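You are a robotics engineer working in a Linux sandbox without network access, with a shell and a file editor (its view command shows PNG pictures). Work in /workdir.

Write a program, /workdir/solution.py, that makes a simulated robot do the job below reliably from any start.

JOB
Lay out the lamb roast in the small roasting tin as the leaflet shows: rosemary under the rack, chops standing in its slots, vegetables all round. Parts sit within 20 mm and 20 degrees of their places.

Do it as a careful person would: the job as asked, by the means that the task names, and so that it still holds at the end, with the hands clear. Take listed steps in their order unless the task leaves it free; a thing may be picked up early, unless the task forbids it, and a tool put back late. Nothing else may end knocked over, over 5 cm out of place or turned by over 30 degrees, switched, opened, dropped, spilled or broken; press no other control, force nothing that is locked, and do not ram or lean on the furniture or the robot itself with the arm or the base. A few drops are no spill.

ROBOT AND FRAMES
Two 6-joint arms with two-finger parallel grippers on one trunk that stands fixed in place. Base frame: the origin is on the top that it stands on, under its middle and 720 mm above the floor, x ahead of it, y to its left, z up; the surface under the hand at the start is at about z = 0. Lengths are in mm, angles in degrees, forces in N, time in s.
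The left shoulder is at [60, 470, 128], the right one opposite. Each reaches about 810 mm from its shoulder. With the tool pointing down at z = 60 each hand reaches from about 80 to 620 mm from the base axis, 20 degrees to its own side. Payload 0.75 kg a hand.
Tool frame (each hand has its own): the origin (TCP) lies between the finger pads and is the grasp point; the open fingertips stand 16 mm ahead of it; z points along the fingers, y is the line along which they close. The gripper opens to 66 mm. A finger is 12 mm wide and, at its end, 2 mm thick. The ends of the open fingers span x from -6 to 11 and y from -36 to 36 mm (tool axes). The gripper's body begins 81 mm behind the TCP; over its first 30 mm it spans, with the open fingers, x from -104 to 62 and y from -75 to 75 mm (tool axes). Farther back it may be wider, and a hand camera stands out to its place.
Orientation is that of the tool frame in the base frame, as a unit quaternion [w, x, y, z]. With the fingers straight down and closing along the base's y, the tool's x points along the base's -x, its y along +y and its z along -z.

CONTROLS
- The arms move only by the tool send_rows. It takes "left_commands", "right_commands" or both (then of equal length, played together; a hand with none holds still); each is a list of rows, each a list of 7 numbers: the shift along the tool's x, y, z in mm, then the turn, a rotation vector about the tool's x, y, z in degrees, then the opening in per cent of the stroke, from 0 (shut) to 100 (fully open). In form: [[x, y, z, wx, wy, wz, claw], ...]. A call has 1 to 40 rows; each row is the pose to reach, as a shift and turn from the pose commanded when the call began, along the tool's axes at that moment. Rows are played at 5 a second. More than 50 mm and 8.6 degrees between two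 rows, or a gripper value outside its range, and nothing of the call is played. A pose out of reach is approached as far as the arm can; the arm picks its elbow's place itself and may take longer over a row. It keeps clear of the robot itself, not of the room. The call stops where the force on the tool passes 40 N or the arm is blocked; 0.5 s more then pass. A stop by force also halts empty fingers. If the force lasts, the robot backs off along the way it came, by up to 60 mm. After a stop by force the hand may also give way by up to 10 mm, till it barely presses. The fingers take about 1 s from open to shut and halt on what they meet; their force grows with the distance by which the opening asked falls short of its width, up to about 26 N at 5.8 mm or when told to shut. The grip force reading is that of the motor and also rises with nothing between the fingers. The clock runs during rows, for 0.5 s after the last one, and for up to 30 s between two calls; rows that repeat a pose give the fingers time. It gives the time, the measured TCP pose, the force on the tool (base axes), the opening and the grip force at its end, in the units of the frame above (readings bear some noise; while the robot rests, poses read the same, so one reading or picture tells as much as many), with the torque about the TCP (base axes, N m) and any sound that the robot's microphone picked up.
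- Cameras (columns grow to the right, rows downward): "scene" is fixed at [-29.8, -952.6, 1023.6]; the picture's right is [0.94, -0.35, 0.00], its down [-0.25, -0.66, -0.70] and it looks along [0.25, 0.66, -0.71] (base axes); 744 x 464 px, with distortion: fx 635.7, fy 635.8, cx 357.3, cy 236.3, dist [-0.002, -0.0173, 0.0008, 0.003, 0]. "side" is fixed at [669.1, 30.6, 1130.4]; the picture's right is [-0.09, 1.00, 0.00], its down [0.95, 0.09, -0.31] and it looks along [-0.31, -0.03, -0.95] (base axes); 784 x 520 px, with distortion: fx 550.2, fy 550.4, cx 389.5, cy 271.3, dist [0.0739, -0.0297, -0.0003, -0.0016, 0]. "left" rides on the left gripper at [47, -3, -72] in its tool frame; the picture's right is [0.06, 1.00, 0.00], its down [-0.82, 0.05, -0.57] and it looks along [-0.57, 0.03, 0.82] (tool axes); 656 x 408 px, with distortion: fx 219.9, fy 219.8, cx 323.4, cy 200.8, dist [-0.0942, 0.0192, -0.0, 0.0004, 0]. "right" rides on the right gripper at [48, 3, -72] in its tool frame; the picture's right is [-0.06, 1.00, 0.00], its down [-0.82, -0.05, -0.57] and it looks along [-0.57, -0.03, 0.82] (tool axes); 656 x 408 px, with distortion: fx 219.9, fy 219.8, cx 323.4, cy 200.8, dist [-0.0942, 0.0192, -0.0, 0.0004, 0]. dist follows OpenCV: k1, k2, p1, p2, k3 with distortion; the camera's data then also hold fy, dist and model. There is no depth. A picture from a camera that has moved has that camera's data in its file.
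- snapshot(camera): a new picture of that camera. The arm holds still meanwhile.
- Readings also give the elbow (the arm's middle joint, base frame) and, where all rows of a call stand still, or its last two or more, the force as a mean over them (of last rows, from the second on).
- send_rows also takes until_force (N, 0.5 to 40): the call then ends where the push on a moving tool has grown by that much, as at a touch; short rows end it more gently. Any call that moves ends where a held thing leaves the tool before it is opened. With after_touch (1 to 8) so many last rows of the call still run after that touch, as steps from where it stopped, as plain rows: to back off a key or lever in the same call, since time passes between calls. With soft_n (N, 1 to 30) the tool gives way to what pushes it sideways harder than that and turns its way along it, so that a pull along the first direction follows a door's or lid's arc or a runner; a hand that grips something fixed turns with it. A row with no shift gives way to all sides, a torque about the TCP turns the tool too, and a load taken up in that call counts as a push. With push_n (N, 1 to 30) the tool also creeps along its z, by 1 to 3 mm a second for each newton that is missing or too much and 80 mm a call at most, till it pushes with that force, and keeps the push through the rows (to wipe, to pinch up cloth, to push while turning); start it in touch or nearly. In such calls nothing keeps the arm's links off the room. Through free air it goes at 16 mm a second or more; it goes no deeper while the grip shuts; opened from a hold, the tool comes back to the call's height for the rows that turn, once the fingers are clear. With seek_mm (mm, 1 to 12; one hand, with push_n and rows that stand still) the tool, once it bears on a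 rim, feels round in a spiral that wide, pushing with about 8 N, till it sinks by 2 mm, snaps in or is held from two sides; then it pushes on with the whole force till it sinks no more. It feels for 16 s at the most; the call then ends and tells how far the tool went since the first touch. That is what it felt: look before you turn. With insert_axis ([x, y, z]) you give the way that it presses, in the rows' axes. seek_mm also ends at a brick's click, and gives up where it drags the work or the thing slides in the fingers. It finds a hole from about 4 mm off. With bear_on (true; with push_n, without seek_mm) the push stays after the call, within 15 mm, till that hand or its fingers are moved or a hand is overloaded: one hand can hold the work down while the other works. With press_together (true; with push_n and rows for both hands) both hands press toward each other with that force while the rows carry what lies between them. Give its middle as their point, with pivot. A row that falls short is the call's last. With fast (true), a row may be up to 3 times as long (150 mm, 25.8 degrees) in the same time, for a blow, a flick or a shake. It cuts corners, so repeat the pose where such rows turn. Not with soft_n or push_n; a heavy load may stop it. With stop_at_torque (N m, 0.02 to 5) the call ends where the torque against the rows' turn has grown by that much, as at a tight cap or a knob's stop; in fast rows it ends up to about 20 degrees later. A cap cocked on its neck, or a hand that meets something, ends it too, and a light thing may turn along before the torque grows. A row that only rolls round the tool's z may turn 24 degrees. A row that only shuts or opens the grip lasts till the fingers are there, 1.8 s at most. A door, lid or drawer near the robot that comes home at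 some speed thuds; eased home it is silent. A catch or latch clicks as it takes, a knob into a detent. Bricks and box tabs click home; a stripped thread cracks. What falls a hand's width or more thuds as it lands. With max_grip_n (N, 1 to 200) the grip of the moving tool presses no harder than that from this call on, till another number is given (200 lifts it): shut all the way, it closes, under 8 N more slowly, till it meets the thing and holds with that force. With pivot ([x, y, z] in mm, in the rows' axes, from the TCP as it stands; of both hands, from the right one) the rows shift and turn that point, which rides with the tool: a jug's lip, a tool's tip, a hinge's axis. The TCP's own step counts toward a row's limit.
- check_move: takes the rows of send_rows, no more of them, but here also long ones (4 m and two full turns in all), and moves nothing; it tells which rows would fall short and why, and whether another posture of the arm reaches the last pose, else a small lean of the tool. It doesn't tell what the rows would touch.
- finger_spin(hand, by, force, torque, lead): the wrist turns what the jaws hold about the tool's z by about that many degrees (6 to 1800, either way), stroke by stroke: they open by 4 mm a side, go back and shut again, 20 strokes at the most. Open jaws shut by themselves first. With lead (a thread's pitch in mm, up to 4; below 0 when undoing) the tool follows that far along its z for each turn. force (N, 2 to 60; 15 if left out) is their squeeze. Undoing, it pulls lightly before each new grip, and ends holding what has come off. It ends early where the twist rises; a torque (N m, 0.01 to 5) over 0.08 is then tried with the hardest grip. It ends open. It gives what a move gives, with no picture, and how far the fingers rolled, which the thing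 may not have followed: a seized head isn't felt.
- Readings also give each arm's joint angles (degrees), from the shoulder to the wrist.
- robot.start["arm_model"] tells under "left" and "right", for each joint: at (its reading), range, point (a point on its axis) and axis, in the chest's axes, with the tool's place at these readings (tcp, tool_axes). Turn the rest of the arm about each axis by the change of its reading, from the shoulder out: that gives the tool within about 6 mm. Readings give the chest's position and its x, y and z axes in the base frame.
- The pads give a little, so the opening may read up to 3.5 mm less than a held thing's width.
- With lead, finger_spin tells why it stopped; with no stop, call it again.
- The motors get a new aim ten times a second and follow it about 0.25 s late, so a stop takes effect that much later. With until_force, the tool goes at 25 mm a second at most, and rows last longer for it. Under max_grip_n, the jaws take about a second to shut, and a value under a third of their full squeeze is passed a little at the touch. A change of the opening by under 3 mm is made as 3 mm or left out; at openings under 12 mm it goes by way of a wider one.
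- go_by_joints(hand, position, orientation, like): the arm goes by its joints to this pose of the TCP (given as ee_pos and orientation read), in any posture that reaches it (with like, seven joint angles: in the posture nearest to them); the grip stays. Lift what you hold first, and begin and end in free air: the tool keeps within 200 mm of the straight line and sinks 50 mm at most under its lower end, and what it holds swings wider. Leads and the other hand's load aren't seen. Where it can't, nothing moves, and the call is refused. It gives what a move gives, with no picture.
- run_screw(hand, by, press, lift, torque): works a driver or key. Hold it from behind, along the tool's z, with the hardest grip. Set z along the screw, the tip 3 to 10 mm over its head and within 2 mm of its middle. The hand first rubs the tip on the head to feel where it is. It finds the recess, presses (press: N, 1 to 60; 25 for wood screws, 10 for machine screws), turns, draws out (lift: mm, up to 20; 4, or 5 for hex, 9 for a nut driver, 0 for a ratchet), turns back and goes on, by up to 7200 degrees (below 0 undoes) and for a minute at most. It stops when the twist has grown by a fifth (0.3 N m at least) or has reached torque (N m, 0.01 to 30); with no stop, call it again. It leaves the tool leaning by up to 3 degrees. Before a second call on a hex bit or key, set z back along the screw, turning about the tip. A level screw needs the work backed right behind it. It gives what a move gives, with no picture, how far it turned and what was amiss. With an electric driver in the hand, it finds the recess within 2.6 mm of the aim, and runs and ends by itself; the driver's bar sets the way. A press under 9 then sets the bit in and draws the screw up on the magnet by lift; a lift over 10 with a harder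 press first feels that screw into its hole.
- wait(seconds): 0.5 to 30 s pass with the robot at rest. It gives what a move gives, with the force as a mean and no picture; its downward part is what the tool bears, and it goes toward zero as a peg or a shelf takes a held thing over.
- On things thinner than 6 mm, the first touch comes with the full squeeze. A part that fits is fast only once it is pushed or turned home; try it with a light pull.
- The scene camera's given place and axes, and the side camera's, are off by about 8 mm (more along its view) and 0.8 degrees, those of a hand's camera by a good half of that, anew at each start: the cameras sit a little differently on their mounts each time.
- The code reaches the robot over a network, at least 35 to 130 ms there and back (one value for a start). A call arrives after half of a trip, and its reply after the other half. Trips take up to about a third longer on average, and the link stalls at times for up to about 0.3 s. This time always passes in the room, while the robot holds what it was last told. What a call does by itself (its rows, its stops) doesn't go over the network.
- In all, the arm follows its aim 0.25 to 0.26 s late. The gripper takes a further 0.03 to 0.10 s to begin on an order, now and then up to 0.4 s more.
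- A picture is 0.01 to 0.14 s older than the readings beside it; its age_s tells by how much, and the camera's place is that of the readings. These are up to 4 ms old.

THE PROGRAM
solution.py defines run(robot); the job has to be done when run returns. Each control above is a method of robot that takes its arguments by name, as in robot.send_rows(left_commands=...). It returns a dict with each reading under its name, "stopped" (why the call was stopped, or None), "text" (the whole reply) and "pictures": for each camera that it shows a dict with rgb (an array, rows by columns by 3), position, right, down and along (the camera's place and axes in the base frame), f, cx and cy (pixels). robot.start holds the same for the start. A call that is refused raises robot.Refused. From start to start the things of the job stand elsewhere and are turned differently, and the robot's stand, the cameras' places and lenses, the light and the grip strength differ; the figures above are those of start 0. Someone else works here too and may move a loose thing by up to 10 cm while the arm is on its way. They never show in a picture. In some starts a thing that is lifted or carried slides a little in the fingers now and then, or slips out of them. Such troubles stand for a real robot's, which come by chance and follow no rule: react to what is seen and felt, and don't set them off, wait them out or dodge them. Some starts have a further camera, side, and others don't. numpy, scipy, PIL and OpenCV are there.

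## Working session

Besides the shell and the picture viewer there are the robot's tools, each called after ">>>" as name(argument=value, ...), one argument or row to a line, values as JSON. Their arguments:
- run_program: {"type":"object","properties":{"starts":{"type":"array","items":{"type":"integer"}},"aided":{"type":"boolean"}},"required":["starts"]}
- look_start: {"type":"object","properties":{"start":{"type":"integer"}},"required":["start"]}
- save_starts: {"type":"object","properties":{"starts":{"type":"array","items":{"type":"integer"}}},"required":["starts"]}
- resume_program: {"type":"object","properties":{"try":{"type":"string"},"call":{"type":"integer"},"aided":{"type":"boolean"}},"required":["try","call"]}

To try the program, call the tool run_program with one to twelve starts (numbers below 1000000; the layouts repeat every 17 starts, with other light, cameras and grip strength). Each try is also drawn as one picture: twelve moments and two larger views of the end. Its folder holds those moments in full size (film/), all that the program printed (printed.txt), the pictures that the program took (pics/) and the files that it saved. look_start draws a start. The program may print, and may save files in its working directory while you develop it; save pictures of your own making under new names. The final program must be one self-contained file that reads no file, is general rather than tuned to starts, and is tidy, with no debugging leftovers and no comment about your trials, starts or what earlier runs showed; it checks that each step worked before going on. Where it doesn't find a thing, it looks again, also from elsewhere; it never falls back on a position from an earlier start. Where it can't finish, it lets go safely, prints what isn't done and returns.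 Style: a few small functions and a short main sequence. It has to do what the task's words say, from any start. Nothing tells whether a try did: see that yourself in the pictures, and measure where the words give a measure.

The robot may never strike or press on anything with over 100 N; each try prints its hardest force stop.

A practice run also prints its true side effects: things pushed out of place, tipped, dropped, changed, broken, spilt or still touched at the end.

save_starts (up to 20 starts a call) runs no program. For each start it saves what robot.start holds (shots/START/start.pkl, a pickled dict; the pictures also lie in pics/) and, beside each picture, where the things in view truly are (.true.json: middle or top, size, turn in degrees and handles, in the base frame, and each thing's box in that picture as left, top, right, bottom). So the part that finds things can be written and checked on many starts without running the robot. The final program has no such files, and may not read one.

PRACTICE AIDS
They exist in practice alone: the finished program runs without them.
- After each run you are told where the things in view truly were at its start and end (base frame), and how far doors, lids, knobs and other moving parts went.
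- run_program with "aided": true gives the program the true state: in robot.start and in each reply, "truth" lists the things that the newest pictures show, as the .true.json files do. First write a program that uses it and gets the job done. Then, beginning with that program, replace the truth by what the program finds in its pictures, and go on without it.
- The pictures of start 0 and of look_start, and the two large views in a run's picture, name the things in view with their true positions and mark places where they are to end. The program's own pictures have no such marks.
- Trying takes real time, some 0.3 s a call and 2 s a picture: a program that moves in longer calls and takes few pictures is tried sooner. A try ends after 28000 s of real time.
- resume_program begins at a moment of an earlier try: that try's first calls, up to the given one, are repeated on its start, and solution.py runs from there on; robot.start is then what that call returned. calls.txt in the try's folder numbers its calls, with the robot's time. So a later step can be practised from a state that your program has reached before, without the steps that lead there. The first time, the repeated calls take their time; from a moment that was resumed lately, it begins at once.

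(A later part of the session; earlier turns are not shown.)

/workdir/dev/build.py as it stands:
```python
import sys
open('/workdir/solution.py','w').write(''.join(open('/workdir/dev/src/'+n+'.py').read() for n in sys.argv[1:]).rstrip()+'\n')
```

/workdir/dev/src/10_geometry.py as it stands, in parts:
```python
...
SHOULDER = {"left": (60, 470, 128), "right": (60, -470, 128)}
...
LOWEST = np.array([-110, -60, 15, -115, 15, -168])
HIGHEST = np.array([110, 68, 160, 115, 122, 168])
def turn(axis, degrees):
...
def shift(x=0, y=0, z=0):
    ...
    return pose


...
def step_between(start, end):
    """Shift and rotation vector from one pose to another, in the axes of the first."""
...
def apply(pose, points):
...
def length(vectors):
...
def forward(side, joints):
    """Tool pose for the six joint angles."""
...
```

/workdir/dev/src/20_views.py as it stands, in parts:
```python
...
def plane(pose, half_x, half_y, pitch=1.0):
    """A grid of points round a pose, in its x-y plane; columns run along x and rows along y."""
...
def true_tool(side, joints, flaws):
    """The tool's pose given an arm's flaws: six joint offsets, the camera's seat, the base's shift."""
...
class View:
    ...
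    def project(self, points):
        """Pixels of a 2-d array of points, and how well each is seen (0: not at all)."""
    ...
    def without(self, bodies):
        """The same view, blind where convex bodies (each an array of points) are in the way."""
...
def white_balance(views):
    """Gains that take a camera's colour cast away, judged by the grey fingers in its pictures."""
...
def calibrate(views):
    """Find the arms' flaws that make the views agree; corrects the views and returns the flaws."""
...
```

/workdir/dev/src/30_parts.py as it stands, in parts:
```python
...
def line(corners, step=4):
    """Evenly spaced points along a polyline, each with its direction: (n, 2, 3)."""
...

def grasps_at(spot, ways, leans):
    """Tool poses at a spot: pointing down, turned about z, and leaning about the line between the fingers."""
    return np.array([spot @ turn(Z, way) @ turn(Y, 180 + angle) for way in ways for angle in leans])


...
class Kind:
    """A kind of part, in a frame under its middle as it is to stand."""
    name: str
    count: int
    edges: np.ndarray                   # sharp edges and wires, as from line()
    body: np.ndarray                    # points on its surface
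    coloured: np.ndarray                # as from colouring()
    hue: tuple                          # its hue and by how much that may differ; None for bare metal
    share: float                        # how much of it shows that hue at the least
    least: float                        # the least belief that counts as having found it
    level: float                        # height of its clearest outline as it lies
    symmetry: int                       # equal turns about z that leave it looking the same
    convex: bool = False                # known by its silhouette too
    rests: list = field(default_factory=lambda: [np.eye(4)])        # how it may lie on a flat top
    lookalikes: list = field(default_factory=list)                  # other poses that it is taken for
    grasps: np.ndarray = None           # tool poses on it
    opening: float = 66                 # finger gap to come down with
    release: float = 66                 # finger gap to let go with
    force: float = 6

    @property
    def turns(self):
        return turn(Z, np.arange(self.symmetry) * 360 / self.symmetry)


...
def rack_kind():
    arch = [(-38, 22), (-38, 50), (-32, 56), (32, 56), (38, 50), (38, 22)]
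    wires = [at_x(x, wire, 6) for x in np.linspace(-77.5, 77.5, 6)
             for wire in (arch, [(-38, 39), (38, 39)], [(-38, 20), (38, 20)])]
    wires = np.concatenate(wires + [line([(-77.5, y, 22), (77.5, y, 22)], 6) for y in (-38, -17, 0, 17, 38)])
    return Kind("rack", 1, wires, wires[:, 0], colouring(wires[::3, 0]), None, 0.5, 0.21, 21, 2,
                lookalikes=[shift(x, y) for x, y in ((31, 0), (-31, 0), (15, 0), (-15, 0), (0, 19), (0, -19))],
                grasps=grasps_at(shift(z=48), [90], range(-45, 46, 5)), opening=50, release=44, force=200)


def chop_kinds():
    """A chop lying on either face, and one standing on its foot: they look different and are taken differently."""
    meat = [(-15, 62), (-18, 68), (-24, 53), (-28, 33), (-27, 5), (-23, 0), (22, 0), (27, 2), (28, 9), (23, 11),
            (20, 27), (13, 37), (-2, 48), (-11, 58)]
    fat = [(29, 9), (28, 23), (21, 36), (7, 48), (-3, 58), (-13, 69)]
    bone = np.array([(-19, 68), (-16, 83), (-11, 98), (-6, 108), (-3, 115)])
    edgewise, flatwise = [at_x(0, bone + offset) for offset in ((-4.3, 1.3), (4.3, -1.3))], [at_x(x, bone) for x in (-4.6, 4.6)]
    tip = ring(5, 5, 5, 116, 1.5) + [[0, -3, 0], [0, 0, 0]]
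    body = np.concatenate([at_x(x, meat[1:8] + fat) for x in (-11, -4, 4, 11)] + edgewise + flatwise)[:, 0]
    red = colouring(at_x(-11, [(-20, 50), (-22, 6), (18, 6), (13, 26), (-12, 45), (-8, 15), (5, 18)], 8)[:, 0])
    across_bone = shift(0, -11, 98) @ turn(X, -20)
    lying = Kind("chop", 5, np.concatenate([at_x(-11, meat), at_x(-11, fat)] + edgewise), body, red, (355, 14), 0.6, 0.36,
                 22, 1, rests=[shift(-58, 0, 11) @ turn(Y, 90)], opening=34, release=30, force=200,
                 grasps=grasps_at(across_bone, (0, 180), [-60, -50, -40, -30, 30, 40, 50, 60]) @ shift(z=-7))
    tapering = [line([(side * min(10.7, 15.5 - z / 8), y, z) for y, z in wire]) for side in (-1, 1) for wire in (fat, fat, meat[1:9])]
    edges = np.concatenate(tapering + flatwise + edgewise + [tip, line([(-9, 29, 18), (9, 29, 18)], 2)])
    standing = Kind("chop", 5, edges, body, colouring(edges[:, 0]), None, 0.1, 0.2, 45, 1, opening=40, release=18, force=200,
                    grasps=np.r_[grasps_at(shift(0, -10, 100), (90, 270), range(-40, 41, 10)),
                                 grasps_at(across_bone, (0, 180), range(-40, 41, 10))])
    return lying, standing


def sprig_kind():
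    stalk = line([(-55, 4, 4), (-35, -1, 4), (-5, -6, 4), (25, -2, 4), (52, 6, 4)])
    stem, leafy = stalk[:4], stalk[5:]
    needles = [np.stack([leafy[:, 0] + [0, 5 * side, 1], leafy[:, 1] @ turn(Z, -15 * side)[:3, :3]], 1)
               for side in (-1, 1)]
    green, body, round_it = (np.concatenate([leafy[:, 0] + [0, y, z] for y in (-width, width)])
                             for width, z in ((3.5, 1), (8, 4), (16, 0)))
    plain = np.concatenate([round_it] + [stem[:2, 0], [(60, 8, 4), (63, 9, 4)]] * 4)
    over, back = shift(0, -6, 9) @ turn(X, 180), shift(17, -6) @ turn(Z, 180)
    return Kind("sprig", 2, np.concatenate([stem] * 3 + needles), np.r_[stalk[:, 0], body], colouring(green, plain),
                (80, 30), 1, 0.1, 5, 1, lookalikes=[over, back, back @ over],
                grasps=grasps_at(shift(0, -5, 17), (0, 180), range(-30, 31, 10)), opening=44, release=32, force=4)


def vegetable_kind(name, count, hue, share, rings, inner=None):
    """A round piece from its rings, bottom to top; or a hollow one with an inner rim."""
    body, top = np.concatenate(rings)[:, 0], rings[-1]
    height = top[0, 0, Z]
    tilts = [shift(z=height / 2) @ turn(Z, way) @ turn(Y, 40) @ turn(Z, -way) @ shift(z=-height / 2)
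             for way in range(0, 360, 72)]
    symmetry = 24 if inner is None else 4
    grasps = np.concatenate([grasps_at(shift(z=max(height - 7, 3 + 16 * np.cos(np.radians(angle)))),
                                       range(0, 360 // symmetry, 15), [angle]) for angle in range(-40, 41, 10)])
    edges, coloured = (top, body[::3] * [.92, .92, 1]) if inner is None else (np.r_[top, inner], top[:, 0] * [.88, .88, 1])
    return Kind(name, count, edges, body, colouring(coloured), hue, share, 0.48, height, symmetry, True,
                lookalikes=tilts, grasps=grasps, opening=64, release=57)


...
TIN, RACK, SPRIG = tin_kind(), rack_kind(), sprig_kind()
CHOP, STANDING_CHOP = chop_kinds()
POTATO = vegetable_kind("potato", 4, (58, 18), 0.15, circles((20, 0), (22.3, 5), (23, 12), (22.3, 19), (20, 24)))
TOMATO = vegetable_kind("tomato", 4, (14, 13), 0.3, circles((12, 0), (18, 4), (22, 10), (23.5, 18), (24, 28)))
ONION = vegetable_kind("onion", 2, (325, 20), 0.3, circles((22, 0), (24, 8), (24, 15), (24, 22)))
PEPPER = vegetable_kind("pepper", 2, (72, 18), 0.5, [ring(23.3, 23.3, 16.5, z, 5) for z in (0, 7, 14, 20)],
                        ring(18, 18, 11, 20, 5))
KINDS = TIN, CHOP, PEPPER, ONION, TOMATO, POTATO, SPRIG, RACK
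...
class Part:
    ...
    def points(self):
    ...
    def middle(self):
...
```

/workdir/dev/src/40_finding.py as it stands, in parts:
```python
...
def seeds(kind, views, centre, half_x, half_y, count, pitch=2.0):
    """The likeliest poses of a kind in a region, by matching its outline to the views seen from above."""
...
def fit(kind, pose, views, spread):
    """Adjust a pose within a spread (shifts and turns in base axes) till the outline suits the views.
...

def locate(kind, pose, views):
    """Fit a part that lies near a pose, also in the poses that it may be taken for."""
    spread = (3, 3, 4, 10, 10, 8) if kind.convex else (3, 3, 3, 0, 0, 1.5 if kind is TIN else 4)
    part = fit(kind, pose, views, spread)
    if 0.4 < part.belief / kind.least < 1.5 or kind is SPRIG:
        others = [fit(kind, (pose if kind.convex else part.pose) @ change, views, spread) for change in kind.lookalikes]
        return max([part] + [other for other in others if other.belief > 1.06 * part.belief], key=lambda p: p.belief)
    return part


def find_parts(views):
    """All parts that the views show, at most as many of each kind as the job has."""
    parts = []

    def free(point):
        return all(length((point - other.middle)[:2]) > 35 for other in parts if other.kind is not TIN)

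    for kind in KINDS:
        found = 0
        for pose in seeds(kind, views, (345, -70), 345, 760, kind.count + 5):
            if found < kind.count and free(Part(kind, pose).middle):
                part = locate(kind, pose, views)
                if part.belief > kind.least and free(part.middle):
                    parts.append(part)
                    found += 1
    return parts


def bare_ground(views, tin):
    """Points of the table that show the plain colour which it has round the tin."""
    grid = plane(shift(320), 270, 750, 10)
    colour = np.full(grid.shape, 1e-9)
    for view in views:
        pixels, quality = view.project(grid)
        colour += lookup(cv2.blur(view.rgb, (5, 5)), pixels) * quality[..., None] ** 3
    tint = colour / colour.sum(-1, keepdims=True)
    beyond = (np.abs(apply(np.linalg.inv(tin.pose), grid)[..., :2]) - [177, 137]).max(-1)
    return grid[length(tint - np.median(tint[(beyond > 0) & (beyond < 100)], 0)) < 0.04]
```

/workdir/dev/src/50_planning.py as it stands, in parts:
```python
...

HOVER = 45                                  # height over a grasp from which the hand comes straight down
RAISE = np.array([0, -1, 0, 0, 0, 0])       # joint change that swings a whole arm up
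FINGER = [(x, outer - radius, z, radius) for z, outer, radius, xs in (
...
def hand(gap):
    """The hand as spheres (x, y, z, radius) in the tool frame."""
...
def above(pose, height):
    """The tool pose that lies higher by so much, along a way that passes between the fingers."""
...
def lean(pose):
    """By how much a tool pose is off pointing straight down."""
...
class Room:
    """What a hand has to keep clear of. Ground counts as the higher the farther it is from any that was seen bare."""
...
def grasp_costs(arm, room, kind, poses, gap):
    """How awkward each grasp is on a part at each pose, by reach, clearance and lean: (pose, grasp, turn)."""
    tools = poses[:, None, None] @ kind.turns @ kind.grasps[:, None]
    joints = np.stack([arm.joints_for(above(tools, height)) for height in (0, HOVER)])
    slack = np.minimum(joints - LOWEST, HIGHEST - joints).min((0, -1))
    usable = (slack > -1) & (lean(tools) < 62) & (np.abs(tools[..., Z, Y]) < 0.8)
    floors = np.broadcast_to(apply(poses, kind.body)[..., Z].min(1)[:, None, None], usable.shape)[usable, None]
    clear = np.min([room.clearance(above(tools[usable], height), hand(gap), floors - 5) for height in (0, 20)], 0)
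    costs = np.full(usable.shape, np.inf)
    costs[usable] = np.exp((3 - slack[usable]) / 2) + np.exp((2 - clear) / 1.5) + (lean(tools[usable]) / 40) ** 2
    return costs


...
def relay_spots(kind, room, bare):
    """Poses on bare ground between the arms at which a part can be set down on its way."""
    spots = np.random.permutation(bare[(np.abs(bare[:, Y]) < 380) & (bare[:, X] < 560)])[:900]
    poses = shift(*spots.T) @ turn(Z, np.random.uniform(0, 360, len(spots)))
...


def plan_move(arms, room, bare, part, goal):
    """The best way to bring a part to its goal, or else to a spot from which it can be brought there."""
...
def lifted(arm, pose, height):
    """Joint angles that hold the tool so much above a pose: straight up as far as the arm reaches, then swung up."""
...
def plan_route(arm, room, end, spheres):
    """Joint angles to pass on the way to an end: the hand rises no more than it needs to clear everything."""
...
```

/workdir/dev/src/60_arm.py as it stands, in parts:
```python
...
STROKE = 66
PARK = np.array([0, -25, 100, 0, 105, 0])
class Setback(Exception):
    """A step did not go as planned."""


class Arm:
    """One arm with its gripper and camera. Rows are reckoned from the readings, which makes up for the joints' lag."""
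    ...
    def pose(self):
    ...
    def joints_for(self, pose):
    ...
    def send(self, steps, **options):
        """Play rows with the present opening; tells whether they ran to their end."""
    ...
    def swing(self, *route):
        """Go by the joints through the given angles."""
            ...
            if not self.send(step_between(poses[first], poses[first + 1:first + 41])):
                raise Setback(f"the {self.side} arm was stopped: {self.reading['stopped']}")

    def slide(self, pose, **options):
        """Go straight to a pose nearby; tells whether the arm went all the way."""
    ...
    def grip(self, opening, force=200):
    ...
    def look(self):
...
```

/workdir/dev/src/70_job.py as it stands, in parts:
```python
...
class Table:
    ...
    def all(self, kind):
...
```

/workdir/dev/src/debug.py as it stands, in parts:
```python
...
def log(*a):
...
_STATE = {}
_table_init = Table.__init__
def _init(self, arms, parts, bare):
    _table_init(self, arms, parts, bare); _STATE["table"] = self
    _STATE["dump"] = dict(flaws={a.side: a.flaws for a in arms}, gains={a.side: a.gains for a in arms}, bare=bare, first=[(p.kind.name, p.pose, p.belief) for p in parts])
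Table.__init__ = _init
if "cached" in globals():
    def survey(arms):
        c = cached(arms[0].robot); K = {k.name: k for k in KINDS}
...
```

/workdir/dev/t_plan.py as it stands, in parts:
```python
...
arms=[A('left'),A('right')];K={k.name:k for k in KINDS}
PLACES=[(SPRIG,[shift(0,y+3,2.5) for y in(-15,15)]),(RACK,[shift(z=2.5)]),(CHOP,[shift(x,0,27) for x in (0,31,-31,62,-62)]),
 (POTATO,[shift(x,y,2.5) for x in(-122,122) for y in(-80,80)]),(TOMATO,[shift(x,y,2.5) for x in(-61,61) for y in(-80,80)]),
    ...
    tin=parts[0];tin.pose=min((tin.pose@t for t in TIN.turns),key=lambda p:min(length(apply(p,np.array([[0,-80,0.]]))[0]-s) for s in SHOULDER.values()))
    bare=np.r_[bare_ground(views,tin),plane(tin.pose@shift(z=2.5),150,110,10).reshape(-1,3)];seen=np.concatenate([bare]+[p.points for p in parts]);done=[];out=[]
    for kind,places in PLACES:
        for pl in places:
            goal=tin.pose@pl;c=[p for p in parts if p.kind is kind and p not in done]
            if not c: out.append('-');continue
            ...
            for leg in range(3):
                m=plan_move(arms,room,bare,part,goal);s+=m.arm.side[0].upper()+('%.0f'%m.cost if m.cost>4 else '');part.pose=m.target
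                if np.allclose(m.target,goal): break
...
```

```bash
cd /workdir/dev; cat > src/exp2.py <<'E'
import pickle
np.set_printoptions(precision=2, suppress=True, linewidth=200)
def run(robot):
    arm = Arm(robot, 'left'); rng = np.random.default_rng(0); R = {}
    lag = np.zeros(6)
    def go(pose, step, ff, ease):
        nonlocal lag
        q0, goal = arm.joints, arm.joints_for(pose); r = length((pose[:3, 3] - SHOULDER['left'])[:2])
        h = np.array([.09, .66 * r / 450, .38, .08, .2, .1]) * ff
        want = np.where(np.abs(goal - q0) > .1, h * np.sign(goal - q0), lag)
        n = int(length(step_between(arm.pose, pose)[:3]) / step) + 1
        t = np.arange(1, n + 1) / n
        if ease: t = np.sin(np.arange(1, n + 3) / (n + 2) * np.pi / 2)
        path = q0 + np.r_[t, 1][:40, None] * (goal - q0) + want - lag
        arm.send(step_between(forward('left', q0), forward('left', path))); lag = want
        return np.r_[goal - arm.joints, ((arm.pose @ shift(z=100)) - pose @ shift(z=100))[:3, 3]]
    for k in range(7):
        while True:
            P = shift(rng.uniform(220, 400), rng.uniform(-20, 200), 140) @ turn(Z, rng.uniform(0, 360)) @ turn(Y, 180 + rng.choice([0, 0, 20]))
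            J = arm.joints_for(above(P, np.array([[0], [80]])))
            if np.all((J > LOWEST + 4) & (J < HIGHEST - 2)): break
        for v in ((15, 0, 0), (15, 1, 0), (4, 1, 0), (10, 1, 1), (2, 1, 0)):
            arm.swing(J[1] + rng.normal(0, .7, 6)); lag = np.array([0, -.5, -.38, 0, .2, 0]) * v[1]
            go(above(P, 55), *v)
            for h in (40, 30, 15): R.setdefault(v, []).append(go(above(P, h), *v))
    for v, e in R.items(): print(v, np.sqrt(np.mean(np.square(e), 0)), np.abs(e).max(0)[6:])
E
python build.py 10_geometry 20_views 30_parts 40_finding 50_planning 60_arm exp2
```

```text
(no output)
```

>>> resume_program(
  try="008_start0",
  call=45,
)

```text
start 0: the program ran to its end; ended at 376 s after 175 calls; force stops 0; side effects: none; picture: runs/012_start0/film.png
truly, at the start (base frame, mm): small roasting tin middle [254.0, 62.0, 23.0], turned 0.0 degrees; long rosemary sprig middle [533.0, 291.0, 5.0], turned -33.0 degrees; long rosemary sprig middle [511.0, 57.0, 5.0], turned -77.0 degrees; wire chop rack middle [588.0, 428.0, 29.0], turned 168.0 degrees; lamb chop middle [231.0, 502.0, 23.0], turned -13.0 degrees; lamb chop middle [321.0, 505.0, 23.0], turned -15.0 degrees; lamb chop middle [407.0, 503.0, 23.0], turned -12.0 degrees; lamb chop middle [230.0, 352.0, 23.0], turned 167.0 degrees; lamb chop middle [307.0, 351.0, 23.0], turned 164.0 degrees; potato round middle [433.0, -231.0, 24.0], turned -164.0 degrees; potato round middle [333.0, -192.0, 24.0], turned -52.0 degrees; potato round middle [588.0, -310.0, 12.0], turned -166.0 degrees; potato round middle [499.0, -442.0, 12.0], turned -177.0 degrees; tomato half middle [301.0, -270.0, 26.0], turned -93.0 degrees; tomato half middle [262.0, -353.0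, 26.0], turned 82.0 degrees; tomato half middle [171.0, -325.0, 14.0], turned 4.0 degrees
truly, at the end (base frame, mm): small roasting tin middle [254.0, 62.0, 23.0], turned 0.0 degrees; long rosemary sprig middle [533.0, 291.0, 5.0], turned -33.0 degrees; long rosemary sprig middle [511.0, 57.0, 5.0], turned -77.0 degrees; wire chop rack middle [588.0, 428.0, 29.0], turned 168.0 degrees; lamb chop middle [231.0, 502.0, 23.0], turned -13.0 degrees; lamb chop middle [321.0, 505.0, 23.0], turned -15.0 degrees; lamb chop middle [407.0, 503.0, 23.0], turned -12.0 degrees; lamb chop middle [230.0, 352.0, 23.0], turned 167.0 degrees; lamb chop middle [307.0, 351.0, 23.0], turned 164.0 degrees; potato round middle [433.0, -231.0, 24.0], turned -164.0 degrees; potato round middle [333.0, -192.0, 24.0], turned -52.0 degrees; potato round middle [588.0, -310.0, 12.0], turned -166.0 degrees; potato round middle [499.0, -442.0, 12.0], turned -177.0 degrees; tomato half middle [301.0, -270.0, 26.0], turned -93.0 degrees; tomato half middle [262.0, -353.0, 26.0], turned 82.0 degrees; tomato half middle [171.0, -325.0, 14.0], turned 4.0 degrees
(15, 0, 0) [0.08 0.4  0.28 0.1  0.26 0.16 0.82 0.7  2.58] [1.92 1.37 6.28]
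(15, 1, 0) [0.06 0.22 0.25 0.18 0.25 0.22 0.8  0.65 1.45] [2.21 1.8  4.23]
(4, 1, 0) [0.09 0.25 0.33 0.11 0.3  0.15 0.68 0.75 1.13] [1.68 1.77 2.97]
(10, 1, 1) [0.08 0.25 0.36 0.11 0.32 0.19 0.62 0.68 1.27] [1.36 1.35 5.12]
(2, 1, 0) [0.07 0.24 0.29 0.09 0.26 0.23 0.74 0.57 2.58] [1.51 1.12 9.87]
```

```bash
cd /workdir/dev
awk '$1>430' ../runs/011_start0/lines.txt | grep -v near | cut -c1-100 | awk '{ if ($2=="see"||$2=="down"||$2=="gap") {$1=""; printf "%s |", $0} else printf "\n%s |", $0}' | sed 's/  */ /g; s/\[ /[/g' | cut -c1-330; python tr.py 011_start0 400 900 xx | grep -v "as much" | cut -c1-150
```

```text
 down True [0. 0.6 0.8 -0.2 -0.1 -0.1] | see potato 0.71 [0.5 1.5 5. 2.8 -0.5 1.4] |
439 potato left 0.7 [70.8 -100.5 17. ] -> [375. 146.6 5.5] lean 3 0 | see potato 0.70 [-2. -0.8 3.6 1.1 -6.3 -1.4] | down True [-1.7 -1.1 -12.7 -0.3 -0.3 0.2] | gap 0.7 0.1 | gap 0.7 | down False [-0.6 -2.1 3.6 0. 0.2 0.1] | see potato 0.00 [5.8 1. 7.2 8.3 -3.4 -3.2] |
464 potato right 0.1 [438.2 -225.6 28.6] -> [378.2 -13.4 5.5] lean 1 10 | see potato 0.68 [-2.8 -1.9 2.4 -12.8 17.2 -5.3] | down False [1.4 1.1 -4.5 -0.3 0.4 0.1] | gap 45.1 6.2 | gap 45.1 | down False [-1. 2.6 -7.5 -1.5 0.1 0.5] | see potato 0.67 [-3.8 -4.3 3.7 -0.9 5.6 -1.7] |
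489 potato right 1.3 [337.9 -189. 29.1] -> [131. 141.7 5.5] lean 12 20 | see potato 0.73 [2.5 3.8 0.5 19.8 -11.2 4. ] | down True [3.2 0.1 -7.3 -0.6 0.3 0.7] | gap 45.1 6.0 | gap 45.1 | down True [5.5 -1.3 -10.3 0.9 0.8 0.3] | see potato 0.74 [8.5 -1.4 9. 21.8 -46.2 -0.9] |
514 potato left 1.8 [130.9 147. 22.1] -> [131. 141.7 5.5] lean 36 20 | see potato 0.75 [2.4 -4.4 2.9 -6. -5.6 -2.3] | down True [7.4 -3.3 -13.5 1.2 1. 1.4] | gap 25.5 5.5 | gap 0.0 | down True [-9.3 -0.3 -14.2 -0.2 -1. 0.1] | see potato 0.14 [-7.3 0.8 -1.8 6.1 7.1 -2.6] |
539 potato right 0.2 [594.8 -301.7 15. ] -> [134.2 -18.3 5.5] lean 5 10 | see potato 0.32 [6.2 12.5 3.3 38.9 -25.5 3.9] |
545 potato right 0.2 [594.8 -301.7 15. ] -> [134.2 -18.3 5.5] lean 5 10 | see potato 0.34 [-8.6 -3.7 2.6 -26.1 37.1 -6.6] | down False [-35.6 27.2 -32.8 23.5 34.9 -10. ] | gap 0.0 19.8 | gap 0.0 | down False [0.4 -4. 2.4 0.8 0.2 -0.1] | see potato 0.00 [2.4 6.2 -0.7 6.4 -3.6 2.1] |
570 tomato right 4.3 [178.5 -325.5 13.4] -> [70. -110. 0.] lean 1 0 | see tomato 0.81 [0.9 0.7 0.3 0.6 0.1 1.6] | down False [0.9 1. 0.9 -0.3 0.2 -0.2] | gap 42.3 5.1 | gap 42.3 | down True [-1.7 2.1 -23. -0.5 -1.1 0.6] | see tomato 0.69 [8.2 -3.4 22. -4.6 -16.3 9.5] |
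594 tomato left 0.5 [74.2 -107.3 35.3] -> [314. 145.3 5.5] lean 4 20 | see tomato 0.77 [-5.5 5. 7.8 5. 22.7 -2.3] | down False [-4.3 -0.9 -5.9 -0.1 -0.8 0.4] | gap 45.1 4.7 | gap 45.1 | down True [-20.6 0.7 -21.8 -0.5 -3.4 0.6] | see tomato 0.28 [7. 1.1 13.8 -13.2 -31.7 -0.1] |
619 tomato right 0.1 [307.5 -268.2 27.4] -> [317.2 -14.6 5.5] lean 6 10 | see tomato 0.83 [-0.9 -6.5 -1.1 3.6 -1.6 1.7] | down False [0.2 1.6 0.4 -0.2 -0. -0.3] | gap 42.7 6.2 | gap 42.3 | down True [-0.6 1.9 0.2 -0.1 -0.4 -0. ] | see tomato 0.77 [2.4 -2.8 1.4 0.1 -0.6 2.1] |
644 tomato right 4.1 [270.7 -351.4 26.9] -> [80. -110. 0.] lean 1 0 | see tomato 0.84 [1.3 1.8 -0.7 0. -0.2 2.2] | down False [1. 1.2 -0. -0.1 -0. -0.1] | gap 42.3 3.9 | gap 42.0 | down True [-0.3 -6. -22.3 1.9 0.8 -0.3] | see tomato 0.48 [5.2 2. 19.2 0.6 -9. -7.3] |
668 tomato left 0.3 [76.9 -111.9 33. ] -> [192. 142.9 5.5] lean 9 0 | see tomato 0.87 [-0.4 -2. 9.4 5.5 7.2 -5.7] | down False [-1.9 -0.9 -5.6 0.2 -0.8 0.1] | gap 45.1 3.8 | gap 44.1 | down False [-2. 0.3 1.8 -0.3 -0.4 0.4] | see tomato 0.77 [0.1 -0.7 2.4 -1. -0.3 5.3] |
693 tomato right 0.7 [549. -69.9 18.1] -> [195.2 -17.1 5.5] lean 19 20 | see tomato 0.91 [0.6 0.8 -0.1 2.3 -0.2 4. ] | down False [4.3 -1.1 -8.7 0.3 0.7 -0.1] | gap 44.8 3.6 | gap 43.8 | down True [1.6 -2.1 -0.1 -0. 0.3 -0.3] | see tomato 0.88 [2.4 0.9 0.5 -0.4 0.9 0.3] |
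718 pepper right 4.9 [322.5 -427. 10.7] -> [70. -90. 0.] lean 1 0 | see pepper 0.69 [0.1 -1.7 -1.4 -2.6 0.5 0.7] | down False [1.9 -0.9 -0.2 -0.2 0.2 -0.2] | gap 51.4 4.1 | gap 47.6 | down True [-0.8 2.5 -24.7 -1. -0.7 -0.2] | see pepper 0.64 [5.6 8.2 13.7 33.1 -15.2 -0.6] |
742 pepper right 5.8 [162.4 -238.8 10. ] -> [160. -130. 0.] lean 0 0 | see pepper 0.74 [1.1 0.4 0.6 1.2 -1. 0.1] | down False [-0.8 0.9 0.2 -0.1 -0.1 -0.2] | gap 49.7 3.9 | gap 48.6 | down True [0.3 1.7 -0.8 -0.1 -0.1 0.4] | see pepper 0.75 [-0.5 -3.1 0.6 0.1 2.5 0.9] |
766 pepper left 1.7 [157.1 -128.8 10.8] -> [253. 144.1 5.5] lean 8 10 | see pepper 0.77 [-1.9 -5.6 3.3 -1.5 3.4 -1.2] | down True [0.6 -0.6 -0.2 -0.4 -0.5 -0.4] | gap 49.0 5.0 | gap 49.0 | down False [-0.5 2.9 3.4 -0.2 0.1 0.6] | see pepper 0.83 [1.6 0.9 2.1 -1.4 -0.7 2.7] |
792 pepper right 7.8 [71. -93.9 21.9] -> [280. -120. 0.] lean 22 40 | see pepper 0.72 [1.4 0.6 0.9 -1.2 0.9 1.1] | down True [-0.2 -3.2 -2.2 0.3 0. -0.5] | gap 49.3 3.8 | gap 47.9 | down True [7.5 -2. -7.2 0.2 0.6 0.7] | see pepper 0.79 [4.5 -6. 7.8 -8.5 -10.6 2.2] |
819 pepper right 1.6 [277.8 -124.7 17.8] -> [256.2 -15.8 5.5] lean 9 10 | see pepper 0.80 [2. -1.2 0.5 -0.5 -3.7 0.9] | down False [0.3 -0.7 0.3 0.2 -0.1 -0. ] | gap 49.7 5.3 | gap 47.9 | down True [0.3 -0.6 -0.1 -0.2 -0.1 0.1] | see pepper 0.80 [-1. -3.7 0.4 -1.3 -2.8 -8.5] |
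843 onion left 3.3 [478.2 -48.5 15.4] -> [376.6 66.6 5.5] lean 32 30 | see onion 0.88 [-1.8 -0.8 0.1 6.5 4.1 1.7] | down True [26.3 -9.7 -50.7 -5.1 5.5 -2. ] | gap 0.0 0.0 | gap 0.0 | down True [24.2 8.9 -13.8 2.5 -1.6 -0.1] | see onion 0.00 [9.2 -9. -6.3 2.1 7.8 -3.8] |
868 onion right 0.1 [517.9 -184.5 26.4] -> [132.6 61.7 5.5] lean 3 0 | see onion 0.83 [4.5 1.4 -0. -0.6 -0.9 -1. ] | down False [1. 1.5 -0.4 -0. 0.3 -0.1] | gap 49.7 4.6 | gap 49.7 | down True [-0.9 1.7 -4.9 0. -0.3 -0.1] | see onion 0.79 [-1. 4.3 4.4 1.7 8.1 3.1] |
432 send ('r', [72, -113, 18], 44.4) [] stopped in row 4 (right hand): the force on the tool changed by as muc
497 send ('r', [334, -199, 44], 65.5) [] stopped in row 3 (right hand): the force on the tool changed by as muc
507 send ('r', [144, 132, 35], 45.1) [] stopped in row 4 (right hand): the force on the tool changed by as muc
587 send ('r', [71, -120, 42], 42.0) [] stopped in row 1 (right hand): the force on the tool passed its limit 
637 send ('r', [318, -28, 22], 42.0) [] stopped in row 4 (right hand): the force on the tool changed by as muc
661 send ('r', [81, -116, 42], 40.9) [] stopped in row 1 (right hand): the force on the tool changed by as muc
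711 send ('r', [196, -24, 38], 43.8) [] stopped in row 4 (right hand): the force on the tool changed by as muc
734 send ('r', [73, -106, 41], 48.6) [] stopped in row 3 (right hand): the force on the tool passed its limit 
735 send ('r', [73, -105, 41], 48.3) [] stopped in row 1 (right hand): the force on the tool changed by as muc
759 send ('r', [157, -140, 18], 48.6) [] stopped in row 3 (right hand): the force on the tool changed by as muc
802 send ('r', [77, -110, 24], 65.5) [] stopped in row 3 (right hand): the force on the tool changed by as muc
812 send ('r', [282, -128, 38], 48.3) [] stopped in row 2 (right hand): the force on the tool changed by as muc
836 send ('r', [259, -26, 21], 47.6) [] stopped in row 2 (right hand): the force on the tool changed by as muc
886 send ('r', [138, 47, 28], 49.7) [] stopped in row 2 (right hand): the force on the tool changed by as muc
```

```bash
cd /workdir/dev; python - <<'E'
p='/workdir/dev/src/30_parts.py';s=open(p).read()
s=s.replace('''def grasps_at(spot, ways, leans):
    """Tool poses at a spot: pointing down, turned about z, and leaning about the line between the fingers."""
    return np.array([spot @ turn(Z, way) @ turn(Y, 180 + angle) for way in ways for angle in leans])
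''','''def grasps_at(spot, depth, ways, leans):
    """Tool poses that have a spot so deep ahead of the TCP: turned about its z, leaning about the closing line."""
    return np.array([spot @ turn(Z, way) @ turn(Y, 180 + angle) @ shift(-2, 0, -depth) for way in ways for angle in leans])
''')
s=s.replace("grasps_at(shift(z=48), [90], range(-45, 46, 5))","grasps_at(shift(z=48), 0, [90], range(-45, 46, 5))")
s=s.replace("""    across_bone = shift(0, -11, 98) @ turn(X, -20)
""","")
s=s.replace("grasps=grasps_at(across_bone, (0, 180), [-60, -50, -40, -30, 30, 40, 50, 60]) @ shift(z=-7))","grasps=grasps_at(shift(0, -11, 98) @ turn(X, -20), 7, (0, 180), [-60, -50, -40, -30, 30, 40, 50, 60]))")
s=s.replace("""grasps=np.r_[grasps_at(shift(0, -10, 100), (90, 270), range(-40, 41, 10)),
                                 grasps_at(across_bone, (0, 180), range(-40, 41, 10))])""","""hover=65, grasps=grasps_at(shift(0, -11, 98), 2, (90, 270), range(-50, 51, 10)))""")
s=s.replace("grasps_at(shift(0, -5, 17), (0, 180), range(-30, 31, 10))","grasps_at(shift(0, -5, 1), 16, (0, 180), range(-50, 51, 10))")
s=s.replace("""    grasps = np.concatenate([grasps_at(shift(z=max(height - 7, 3 + 16 * np.cos(np.radians(angle)))),
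                                       range(0, 360 // symmetry, 15), [angle]) for angle in range(-40, 41, 10)])
""","""    grasps = grasps_at(shift(z=height / 2 + 2), 7, [0] if inner is None else [0, 45], range(-45, 46, 5))
""")
s=s.replace("    force: float = 6\n","    force: float = 5.5\n    hover: float = 45                   # height from which the hand has to come straight down\n")
open(p,'w').write(s)

p='/workdir/dev/src/50_planning.py';s=open(p).read()
s=s.replace("HOVER = 45                                  # height over a grasp from which the hand comes straight down\n","")
s=s.replace("for height in (0, HOVER)])","for height in (0, kind.hover)])")
s=s.replace("(bare[:, X] < 560)])[:900]","(bare[:, X] < 560) & (length(bare) > 190)])[:900]")
s=s.replace("(lean(tools) < 62)","(lean(tools) < 63)")
open(p,'w').write(s)

p='/workdir/dev/src/40_finding.py';s=open(p).read()
a=s.index('def locate');b=s.index('def bare_ground')
s=s[:a]+'''def locate(kind, pose, views):
    """Fit a part that lies flat near a pose. Where that is not convincing, try the poses that it may be taken for."""
    spread = (3, 3, 3, 0, 0, 1.5 if kind is TIN else 5)
    part = fit(kind, pose, views, spread)
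    if 0.4 < part.belief / kind.least < 1.7 or kind is SPRIG:
        spread = (3, 3, 4, 10, 10, 8) if kind.convex else spread
        others = [fit(kind, (pose if kind.convex else part.pose) @ change, views, spread) for change in kind.lookalikes]
        return max([part] + [other for other in others if other.belief > 1.1 * part.belief], key=lambda p: p.belief)
    return part


def find_parts(views, known):
    """The known parts and those that the views show besides, at most as many of each name as the job has."""
    parts = list(known)

    def free(point):
        return all(length((point - other.middle)[:2]) > 30 for other in parts if other.kind not in (TIN, RACK))

    for kind in KINDS:
        missing = kind.count - sum(part.kind.name == kind.name for part in parts)
        for pose in seeds(kind, views, (345, -70), 345, 760, kind.count + 5) if missing else []:
            if missing and (kind in (TIN, RACK) or free(Part(kind, pose).middle)):
                part = locate(kind, pose, views)
                if part.belief > kind.least and (kind in (TIN, RACK) or free(part.middle)):
                    parts.append(part)
                    missing -= 1
    return parts


'''+s[b:]
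open(p,'w').write(s)
E
sed -i 's/^KINDS = .*/KINDS = TIN, CHOP, PEPPER, ONION, TOMATO, POTATO, SPRIG, RACK/' src/30_parts.py
cat > src/70_job.py <<'E'
# ---------------------------------------------------------------- keeping track of the table

SURVEY = np.array([[54, 28, 46, 9, 100, 128], [31, 37, 29, 5, 116, 77], [55, 7, 76, 6, 111, -74],
                   [68, -18, 114, -42, 64, -80], [50, 9, 81, -38, 102, -110], [19, -23, 114, -27, 66, -150],
                   [-15, 17, 63, 5, 95, 138], [-34, 15, 67, 10, 83, 152], [-44, -30, 113, 3, 85, 93],
                   [-22, -21, 108, 2, 112, -18], [12, 22, 52, 0, 88, 0]])
FLOOR = shift(z=2.5)
LAYOUT = ([(SPRIG, FLOOR @ shift(0, y)) for y in (-14, 16)] + [(RACK, FLOOR)]
          + [(STANDING_CHOP, shift(x, 0, 24.5)) for x in (62, 31, 0, -31, -62)]
          + [(POTATO, FLOOR @ shift(x, y)) for x in (-122, 122) for y in (-80, 80)]
          + [(TOMATO, FLOOR @ shift(x, y)) for x in (-61, 61) for y in (-80, 80)]
          + [(PEPPER, FLOOR @ shift(0, y) @ turn(Z, 45)) for y in (-80, 80)]
          + [(ONION, FLOOR @ shift(x, 0)) for x in (-122, 122)])


def survey(arms):
    """Picture the whole table with both hand cameras, calibrate the arms by it and return the views."""
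    views = []
    arms[1].swing(PARK)
    for arm in arms:
        for joints in SURVEY:
            arm.swing(joints)
            views.append(arm.look())
        arm.swing(PARK)
    flaws = calibrate(views)
    for arm in arms:
        own = [view for view in views if view.side == arm.side]
        arm.flaws, arm.gains = flaws[arm.side], white_balance(own)
        for view in own:
            view.rgb = (view.rgb * arm.gains).astype(np.uint8)
    return views


def nearest_turn(kind, pose, other):
    """Of the poses that look the same, the one that is turned most like another."""
    return max(pose @ kind.turns, key=lambda turned: turned[:3, X] @ other[:3, X])


def lies_over(part, base):
    local, size = apply(np.linalg.inv(base.pose), part.middle[None])[0], base.kind.body.max(0)
    return part is not base and np.all(np.abs(local[:2]) < size[:2])


class Table:
    """Where the parts are, and how to get about among them."""

    def __init__(self, arms, views):
        self.arms, self.stations, self.parts = arms, views, find_parts(views, [])
        tin = self.one(TIN)
        tin.pose = min(tin.pose @ TIN.turns, key=lambda pose: min(
            length((pose @ shift(0, -80))[:3, 3] - shoulder) for shoulder in SHOULDER.values()))
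        self.bare = bare_ground(views, tin)
        self.seen = np.concatenate([self.bare, plane(tin.pose, 160, 120, 8).reshape(-1, 3)]
                                   + [part.points for part in self.parts])

    def all(self, kind):
        return [part for part in self.parts if part.kind.name == kind.name]

    def one(self, kind):
        return self.all(kind)[0]

    def room(self, without=None):
        return Room([part for part in self.parts if part is not without], self.seen)

    def goal(self, kind, place):
        tin = self.one(TIN).pose
        if kind is STANDING_CHOP and self.all(RACK):
            return nearest_turn(RACK, self.one(RACK).pose, tin) @ place
        return tin @ place

    def sits(self, part, kind, place):
        if part.kind is not kind:
            return False
        goal = self.goal(kind, place)
        step = step_between(goal, nearest_turn(kind, part.pose, goal))
        return length(step[:3]) < 12 and length(step[3:]) < 13

    def open_places(self):
        return [(kind, place) for kind, place in LAYOUT if not any(self.sits(part, kind, place) for part in self.parts)]

    def loose(self, kind):
        return [part for part in self.all(kind) if not any(self.sits(part, *entry) for entry in LAYOUT)]

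    def travel(self, arm, joints, held=None):
        """Bring an arm to joint angles, clear of everything; the other arm makes way first."""
        for other in self.arms:
            if other is not arm and np.abs(other.joints - PARK).max() > 8:
                other.swing(*plan_route(other, self.room(), PARK, hand(other.gap)))
        spheres = hand(arm.gap)
        if held:
            load = apply(np.linalg.inv(arm.pose), held.points[::max(1, len(held.points) // 40)])
            spheres = np.r_[spheres, np.c_[load, np.zeros(len(load))]]
        arm.swing(*plan_route(arm, self.room(held), joints, spheres))

    def refit(self, part, views, held=None):
        """The part as new views show it near its known pose; None where they hardly show that spot."""
        screens = [other.points for other in self.parts if other is not part and (
            other is held or other.kind is STANDING_CHOP is not part.kind)]
        views = [view.without(screens) for view in views]
        if max(np.mean(view.project(part.points[None])[1] > 0.1) for view in views) < 0.2:
            return None
        found = fit(part.kind, part.pose, views, (3, 3, 1.2, 0, 0, 1 if part.kind in (TIN, RACK) else 4))
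        log("  see", part.kind.name, "%.2f" % found.belief, step_between(part.pose, found.pose)[[0, 1, 2, 5]], "at", found.pose[:3, 3])
        return found

    def confirm(self, part, views, held=None):
        found = self.refit(part, views, held)
        if found and found.belief < part.kind.least * 0.75:
            raise Setback(f"the {part.kind.name} is not where it was", part.middle)
        if found and part.kind is not TIN:
            part.pose = found.pose

    def look_round(self, spot=None):
        """Look at a spot from several sides, or at the whole table, and bring the knowledge up to date."""
        stations, views = self.stations, []
        if spot is not None:
            around = plane(shift(*spot[:2], 20), 100, 100, 50)
            stations = sorted(stations, key=lambda view: -view.project(around)[1].clip(0, 1).mean())[:5]
        for arm in sorted(self.arms, key=lambda arm: -np.abs(arm.joints - PARK).max()):
            for station in self.stations:
                if station.side == arm.side and station in stations:
                    self.travel(arm, station.joints + np.random.uniform(-1, 1, 6) * [4, 0, 0, 4, 0, 10])
                    views.append(arm.look())
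        self.update(views)

    def update(self, views):
        for part in sorted(self.parts, key=lambda part: part.kind is not TIN):
            if part.kind is SPRIG and any(lies_over(part, rack) for rack in self.all(RACK)):
                continue
            found = self.refit(part, views)
            if found and found.belief > part.kind.least * 0.75:
                part.pose = found.pose
            elif found and part.kind is TIN:
                self.follow_tin(part, views)
            elif found:
                self.parts.remove(part)
        self.parts = find_parts(views, self.parts)
        self.seen = np.concatenate([self.seen] + [part.points for part in self.parts])
        log("  known", " ".join(part.kind.name[:2] for part in self.parts))

    def follow_tin(self, tin, views):
        """Find the tin where it has been pushed to; what is in it has gone along."""
        found = max((locate(TIN, pose, views) for pose in seeds(TIN, views, tin.middle, 330, 330, 3)),
                    key=lambda part: part.belief, default=tin)
        if found.belief > TIN.least * 0.75:
            push = nearest_turn(TIN, found.pose, tin.pose) @ np.linalg.inv(tin.pose)
            for part in [part for part in self.parts if lies_over(part, tin)] + [tin]:
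                part.pose = push @ part.pose


# ---------------------------------------------------------------- moving the parts

LOOKOUT, HOVER = 120, 65        # heights over a grasp from which the hand camera looks
EMPTY = 3                       # fingers that shut closer than this hold nothing


def descend(arm, pose, overshoot):
    """Come down to a pose in steps, gently; stops at a touch. Returns how far above the pose the hand got."""
    arm.slide(above(pose, 44))
    for height in 20, -overshoot:
        if not arm.slide(above(pose, height), until_force=6):
            break
    log("  down", height, bool(arm.reading["stopped"]), (arm.pose - pose)[:3, 3], step_between(pose, arm.pose)[3:])
    return arm.pose[Z, 3] - pose[Z, 3]


def rise(arm, height):
    pose = arm.pose
    arm.slide(true_tool(arm.side, lifted(arm, pose, min(height, 35)), arm.flaws))
    arm.swing(lifted(arm, pose, height))


def take(table, move):
    """Pick a part up and return the tool's pose in the part's frame."""
    arm, part = move.arm, move.part
    table.travel(arm, lifted(arm, part.pose @ move.take, LOOKOUT))
    views = [arm.look()]
    table.confirm(part, views)
    arm.swing(lifted(arm, part.pose @ move.take, HOVER))
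    table.confirm(part, views + [arm.look()])
    arm.opening = part.kind.opening
    if descend(arm, part.pose @ move.take, 3 if part.kind in (SPRIG, CHOP) else 0) > 13:
        raise Setback(f"the fingers did not get round the {part.kind.name}", part.middle)
    arm.grip(0, part.kind.force)
    log("  gap", arm.gap, arm.reading[arm.side + "_grasp_force"])
    if arm.gap < EMPTY:
        raise Setback(f"the fingers missed the {part.kind.name}", part.middle)
    return np.linalg.inv(part.pose) @ arm.pose


def put(table, move, grasp, target):
    """Carry the held part to a target and let go of it there."""
    arm, part = move.arm, move.part
    rise(arm, HOVER)
    part.pose = arm.pose @ np.linalg.inv(grasp)
    table.travel(arm, lifted(arm, target @ grasp, LOOKOUT), part)
    base = table.one(RACK if part.kind is STANDING_CHOP else TIN)
    if lies_over(Part(part.kind, target), base):
        place, views = np.linalg.inv(base.pose) @ target, []
        for height in (LOOKOUT, HOVER) if base.kind is RACK else (LOOKOUT,):
            arm.swing(lifted(arm, target @ grasp, height))
            part.pose = arm.pose @ np.linalg.inv(grasp)
            table.confirm(base, [arm.look()], part)
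            target = base.pose @ place
    arm.swing(lifted(arm, target @ grasp, HOVER - 8))
    log("  gap", arm.gap)
    if descend(arm, target @ grasp, 5) > 18 or arm.gap < EMPTY:
        raise Setback(f"the {part.kind.name} did not get down to its place", target[:3, 3])
    arm.grip(part.kind.release)
    part.kind, part.pose = STANDING_CHOP if part.kind is CHOP else part.kind, target


def withdraw(arm):
    rise(arm, HOVER)
    arm.opening = STROKE
    arm.swing(lifted(arm, arm.pose, 50))


def transfer(table, move):
    """Move one part. If it cannot be put where it is meant to go, it is put back."""
    arm, part = move.arm, move.part
    try:
        grasp, origin = take(table, move), part.pose
        try:
            put(table, move, grasp, move.target @ move.put @ np.linalg.inv(move.take))
        except Setback:
            if arm.gap > EMPTY:
                put(table, move, grasp, origin)
            raise
    finally:
        if not arm.opening:
            arm.grip(part.kind.release)
        withdraw(arm)
    if lies_over(part, table.one(TIN)):
        table.confirm(part, [arm.look()])


def next_move(table, kind, place):
    parts = table.loose(kind)
    parts = [part for part in parts if part.kind is STANDING_CHOP] or parts
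    return min((plan_move(table.arms, table.room(part), table.bare, part, table.goal(kind, place)) for part in parts),
               key=lambda move: move.cost)


def run(robot):
    arms = [Arm(robot, side) for side in SHOULDER]
    table = Table(arms, survey(arms))
    checked, searches, setbacks = False, 0, 0
    for _ in range(60):
        places = table.open_places()
        try:
            if places and not table.loose(places[0][0]) and searches < 2:
                searches += 1
                table.look_round()
                continue
            places = [(kind, place) for kind, place in places if table.loose(kind)]
            if places:
                move = next_move(table, *places[0])
                log(move.part.kind.name, move.arm.side, "%.1f" % move.cost, move.part.middle, "->", move.target[:3, 3], "lean %.0f %.0f" % (lean(move.part.pose @ move.take), lean(move.target @ move.put)))
                checked = False
                transfer(table, move)
            elif checked:
                break
            else:
                table.look_round(table.one(TIN).middle)
                checked = True
        except Setback as setback:
            print(setback.args[0][:90])
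            log("SETBACK", setback.args[0][:150])
            setbacks += 1
            if setbacks > 6:
                break
            table.look_round(setback.args[1])
    for arm in arms:
        table.travel(arm, PARK)
    print("open:", [kind.name for kind, _ in table.open_places()])
E
python - <<'E'
p='/workdir/dev/src/60_arm.py';s=open(p).read()
s=s.replace('''raise Setback(f"the {self.side} arm was stopped: {self.reading['stopped']}")''','''raise Setback(f"the {self.side} arm was {self.reading['stopped']}", self.pose[:3, 3])''')
s=s.replace('"""A step did not go as planned."""','"""A step did not go as planned: what went wrong, and the spot to look at."""')
open(p,'w').write(s)
p='/workdir/dev/src/debug.py';s=open(p).read()
a=s.index('_table_init =');b=s.index('def run(robot)')
s=s[:a]+'''_table_init = Table.__init__
def _init(self, arms, views):
    _table_init(self, arms, views); _STATE["table"] = self
    _STATE["dump"] = dict(flaws={a.side: a.flaws for a in arms}, gains={a.side: a.gains for a in arms}, bare=self.bare, first=[(p.kind.name, p.pose, p.belief) for p in self.parts], poses=[v.pose for v in views])
    log("found", " ".join("%s%.0f" % (p.kind.name[:2], 100 * p.belief) for p in self.parts))
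Table.__init__ = _init
'''+s[b:]
open(p,'w').write(s)
p='/workdir/dev/t_plan.py';s=open(p).read()
s=s.replace("(CHOP,[shift(x,0,27) for x in (0,31,-31,62,-62)])","(STANDING_CHOP,[shift(x,0,27) for x in (62,31,0,-31,-62)])").replace("p.kind is kind and","p.kind.name==kind.name and").replace(";part.pose=m.target",";part.pose=m.target;part.kind=kind")
s=s.replace("bare=np.r_[bare_ground(views,tin),plane(tin.pose@shift(z=2.5),150,110,10).reshape(-1,3)];seen=np.concatenate([bare]","bare=bare_ground(views,tin);seen=np.concatenate([bare,plane(tin.pose,160,120,8).reshape(-1,3)]")
s=s.replace("('%.0f'%m.cost if m.cost>4 else '')","('%.0f'%m.cost if m.cost>(4 if np.allclose(m.target,goal) else 9) else '')")
open(p,'w').write(s)
E
(python t_plan.py 0 1 2 3 4 5 6 7 8 > d1.txt 2>&1 &  python t_plan.py 9 10 11 12 13 14 15 16 > d2.txt 2>&1; wait); cat d1.txt d2.txt; python -c "
exec(open('load.py').read())
for s in SHOULDER: P=forward(s,SURVEY[-1]);print(P[:3])"
```

```text
0 spL spL raL chLL chLL chLL chLL chLL poL poR poR poR toRL toR toRL toR peRL peR onL onR 12s
1 spR28 spL raL chLR chLR chLR chLR chLR poR poR poR poR toR toR toR toR peR peR onR onR 5s
2 spR spR9 raL chRR chRR chLR chLR chLR poR poR poR poR toR toR toR toR peR peR onR onR 4s
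3 spL spL raL chLR chRR chLR chLR chLR poR poR poR poR toR toR toR toR peR peR onR onR 4s
4 spL spL raL chLL chLL chLL chLL chLL poL poL poR poR toL toRL toR toR peR peRL onL onR 8s
5 spL spL raL chLL chLL chLL chLL chLL poL poRL poR - toR toRL toR toR peR peRL onRL onR 13s
6 spL spL raL chLL chLL chLL chLL chLL poL poRL poR poR toR toRL toR toR peR peRL onRL onR 14s
7 spR9 spL8 raLR chRR chLR chLR chLR chLR poR poR poR poR toR toR toR toR peRR peR onR onR 6s
8 spLR spL4 raL chLR chRR chLR chLR chL10R poR poR poR poR toR toR toR toR peR peR onR onR 5s
9 spL spL raL chLL chLL chLL chLL chLL poRL poR poR poR toRL toR toR toR peRL peR onRL onR 15s
10 spL spL raL chLR chLR chLR chLR chLL poR poR poR poR toR toR toR toR peR peR onRL onR 6s
11 spL spL raL chLL chLL chLL chLL chLL poRL poRL poR poR toR toRL toR toR peR peR onRL onR 15s
12 spR140 spL raL chLR chLR chLR chLL chLL poR poR poR poR toR toR toR toR peR peR onRL onR 8s
13 spL spL raL chLL chR9L chLL chLL chLL poRL poR - - toRL toR toRL toR peRL peR onR28L24 onR 19s
14 spL spL raL chLR chLL chLL chLL chLL poL poL poR poR toR toRL toR toR peR peRL onRL onR 11s
15 spL spL11R raL chRR chRR chLR chLR chLinf poR poR poR poR toR toR toR toR peR peR onR onR 4s
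16 spL spL raL chLR chLR chLR chLL chLL poR poR poR poR toR toR toR toR peRR peR onRL onR 8s
[[ -0.93   0.21   0.3  566.78]
 [  0.2    0.98  -0.06 362.28]
 [ -0.31   0.    -0.95 276.44]]
[[  -0.93   -0.21    0.3   566.78]
 [  -0.2     0.98    0.06 -362.28]
 [  -0.31    0.     -0.95  276.44]]
```

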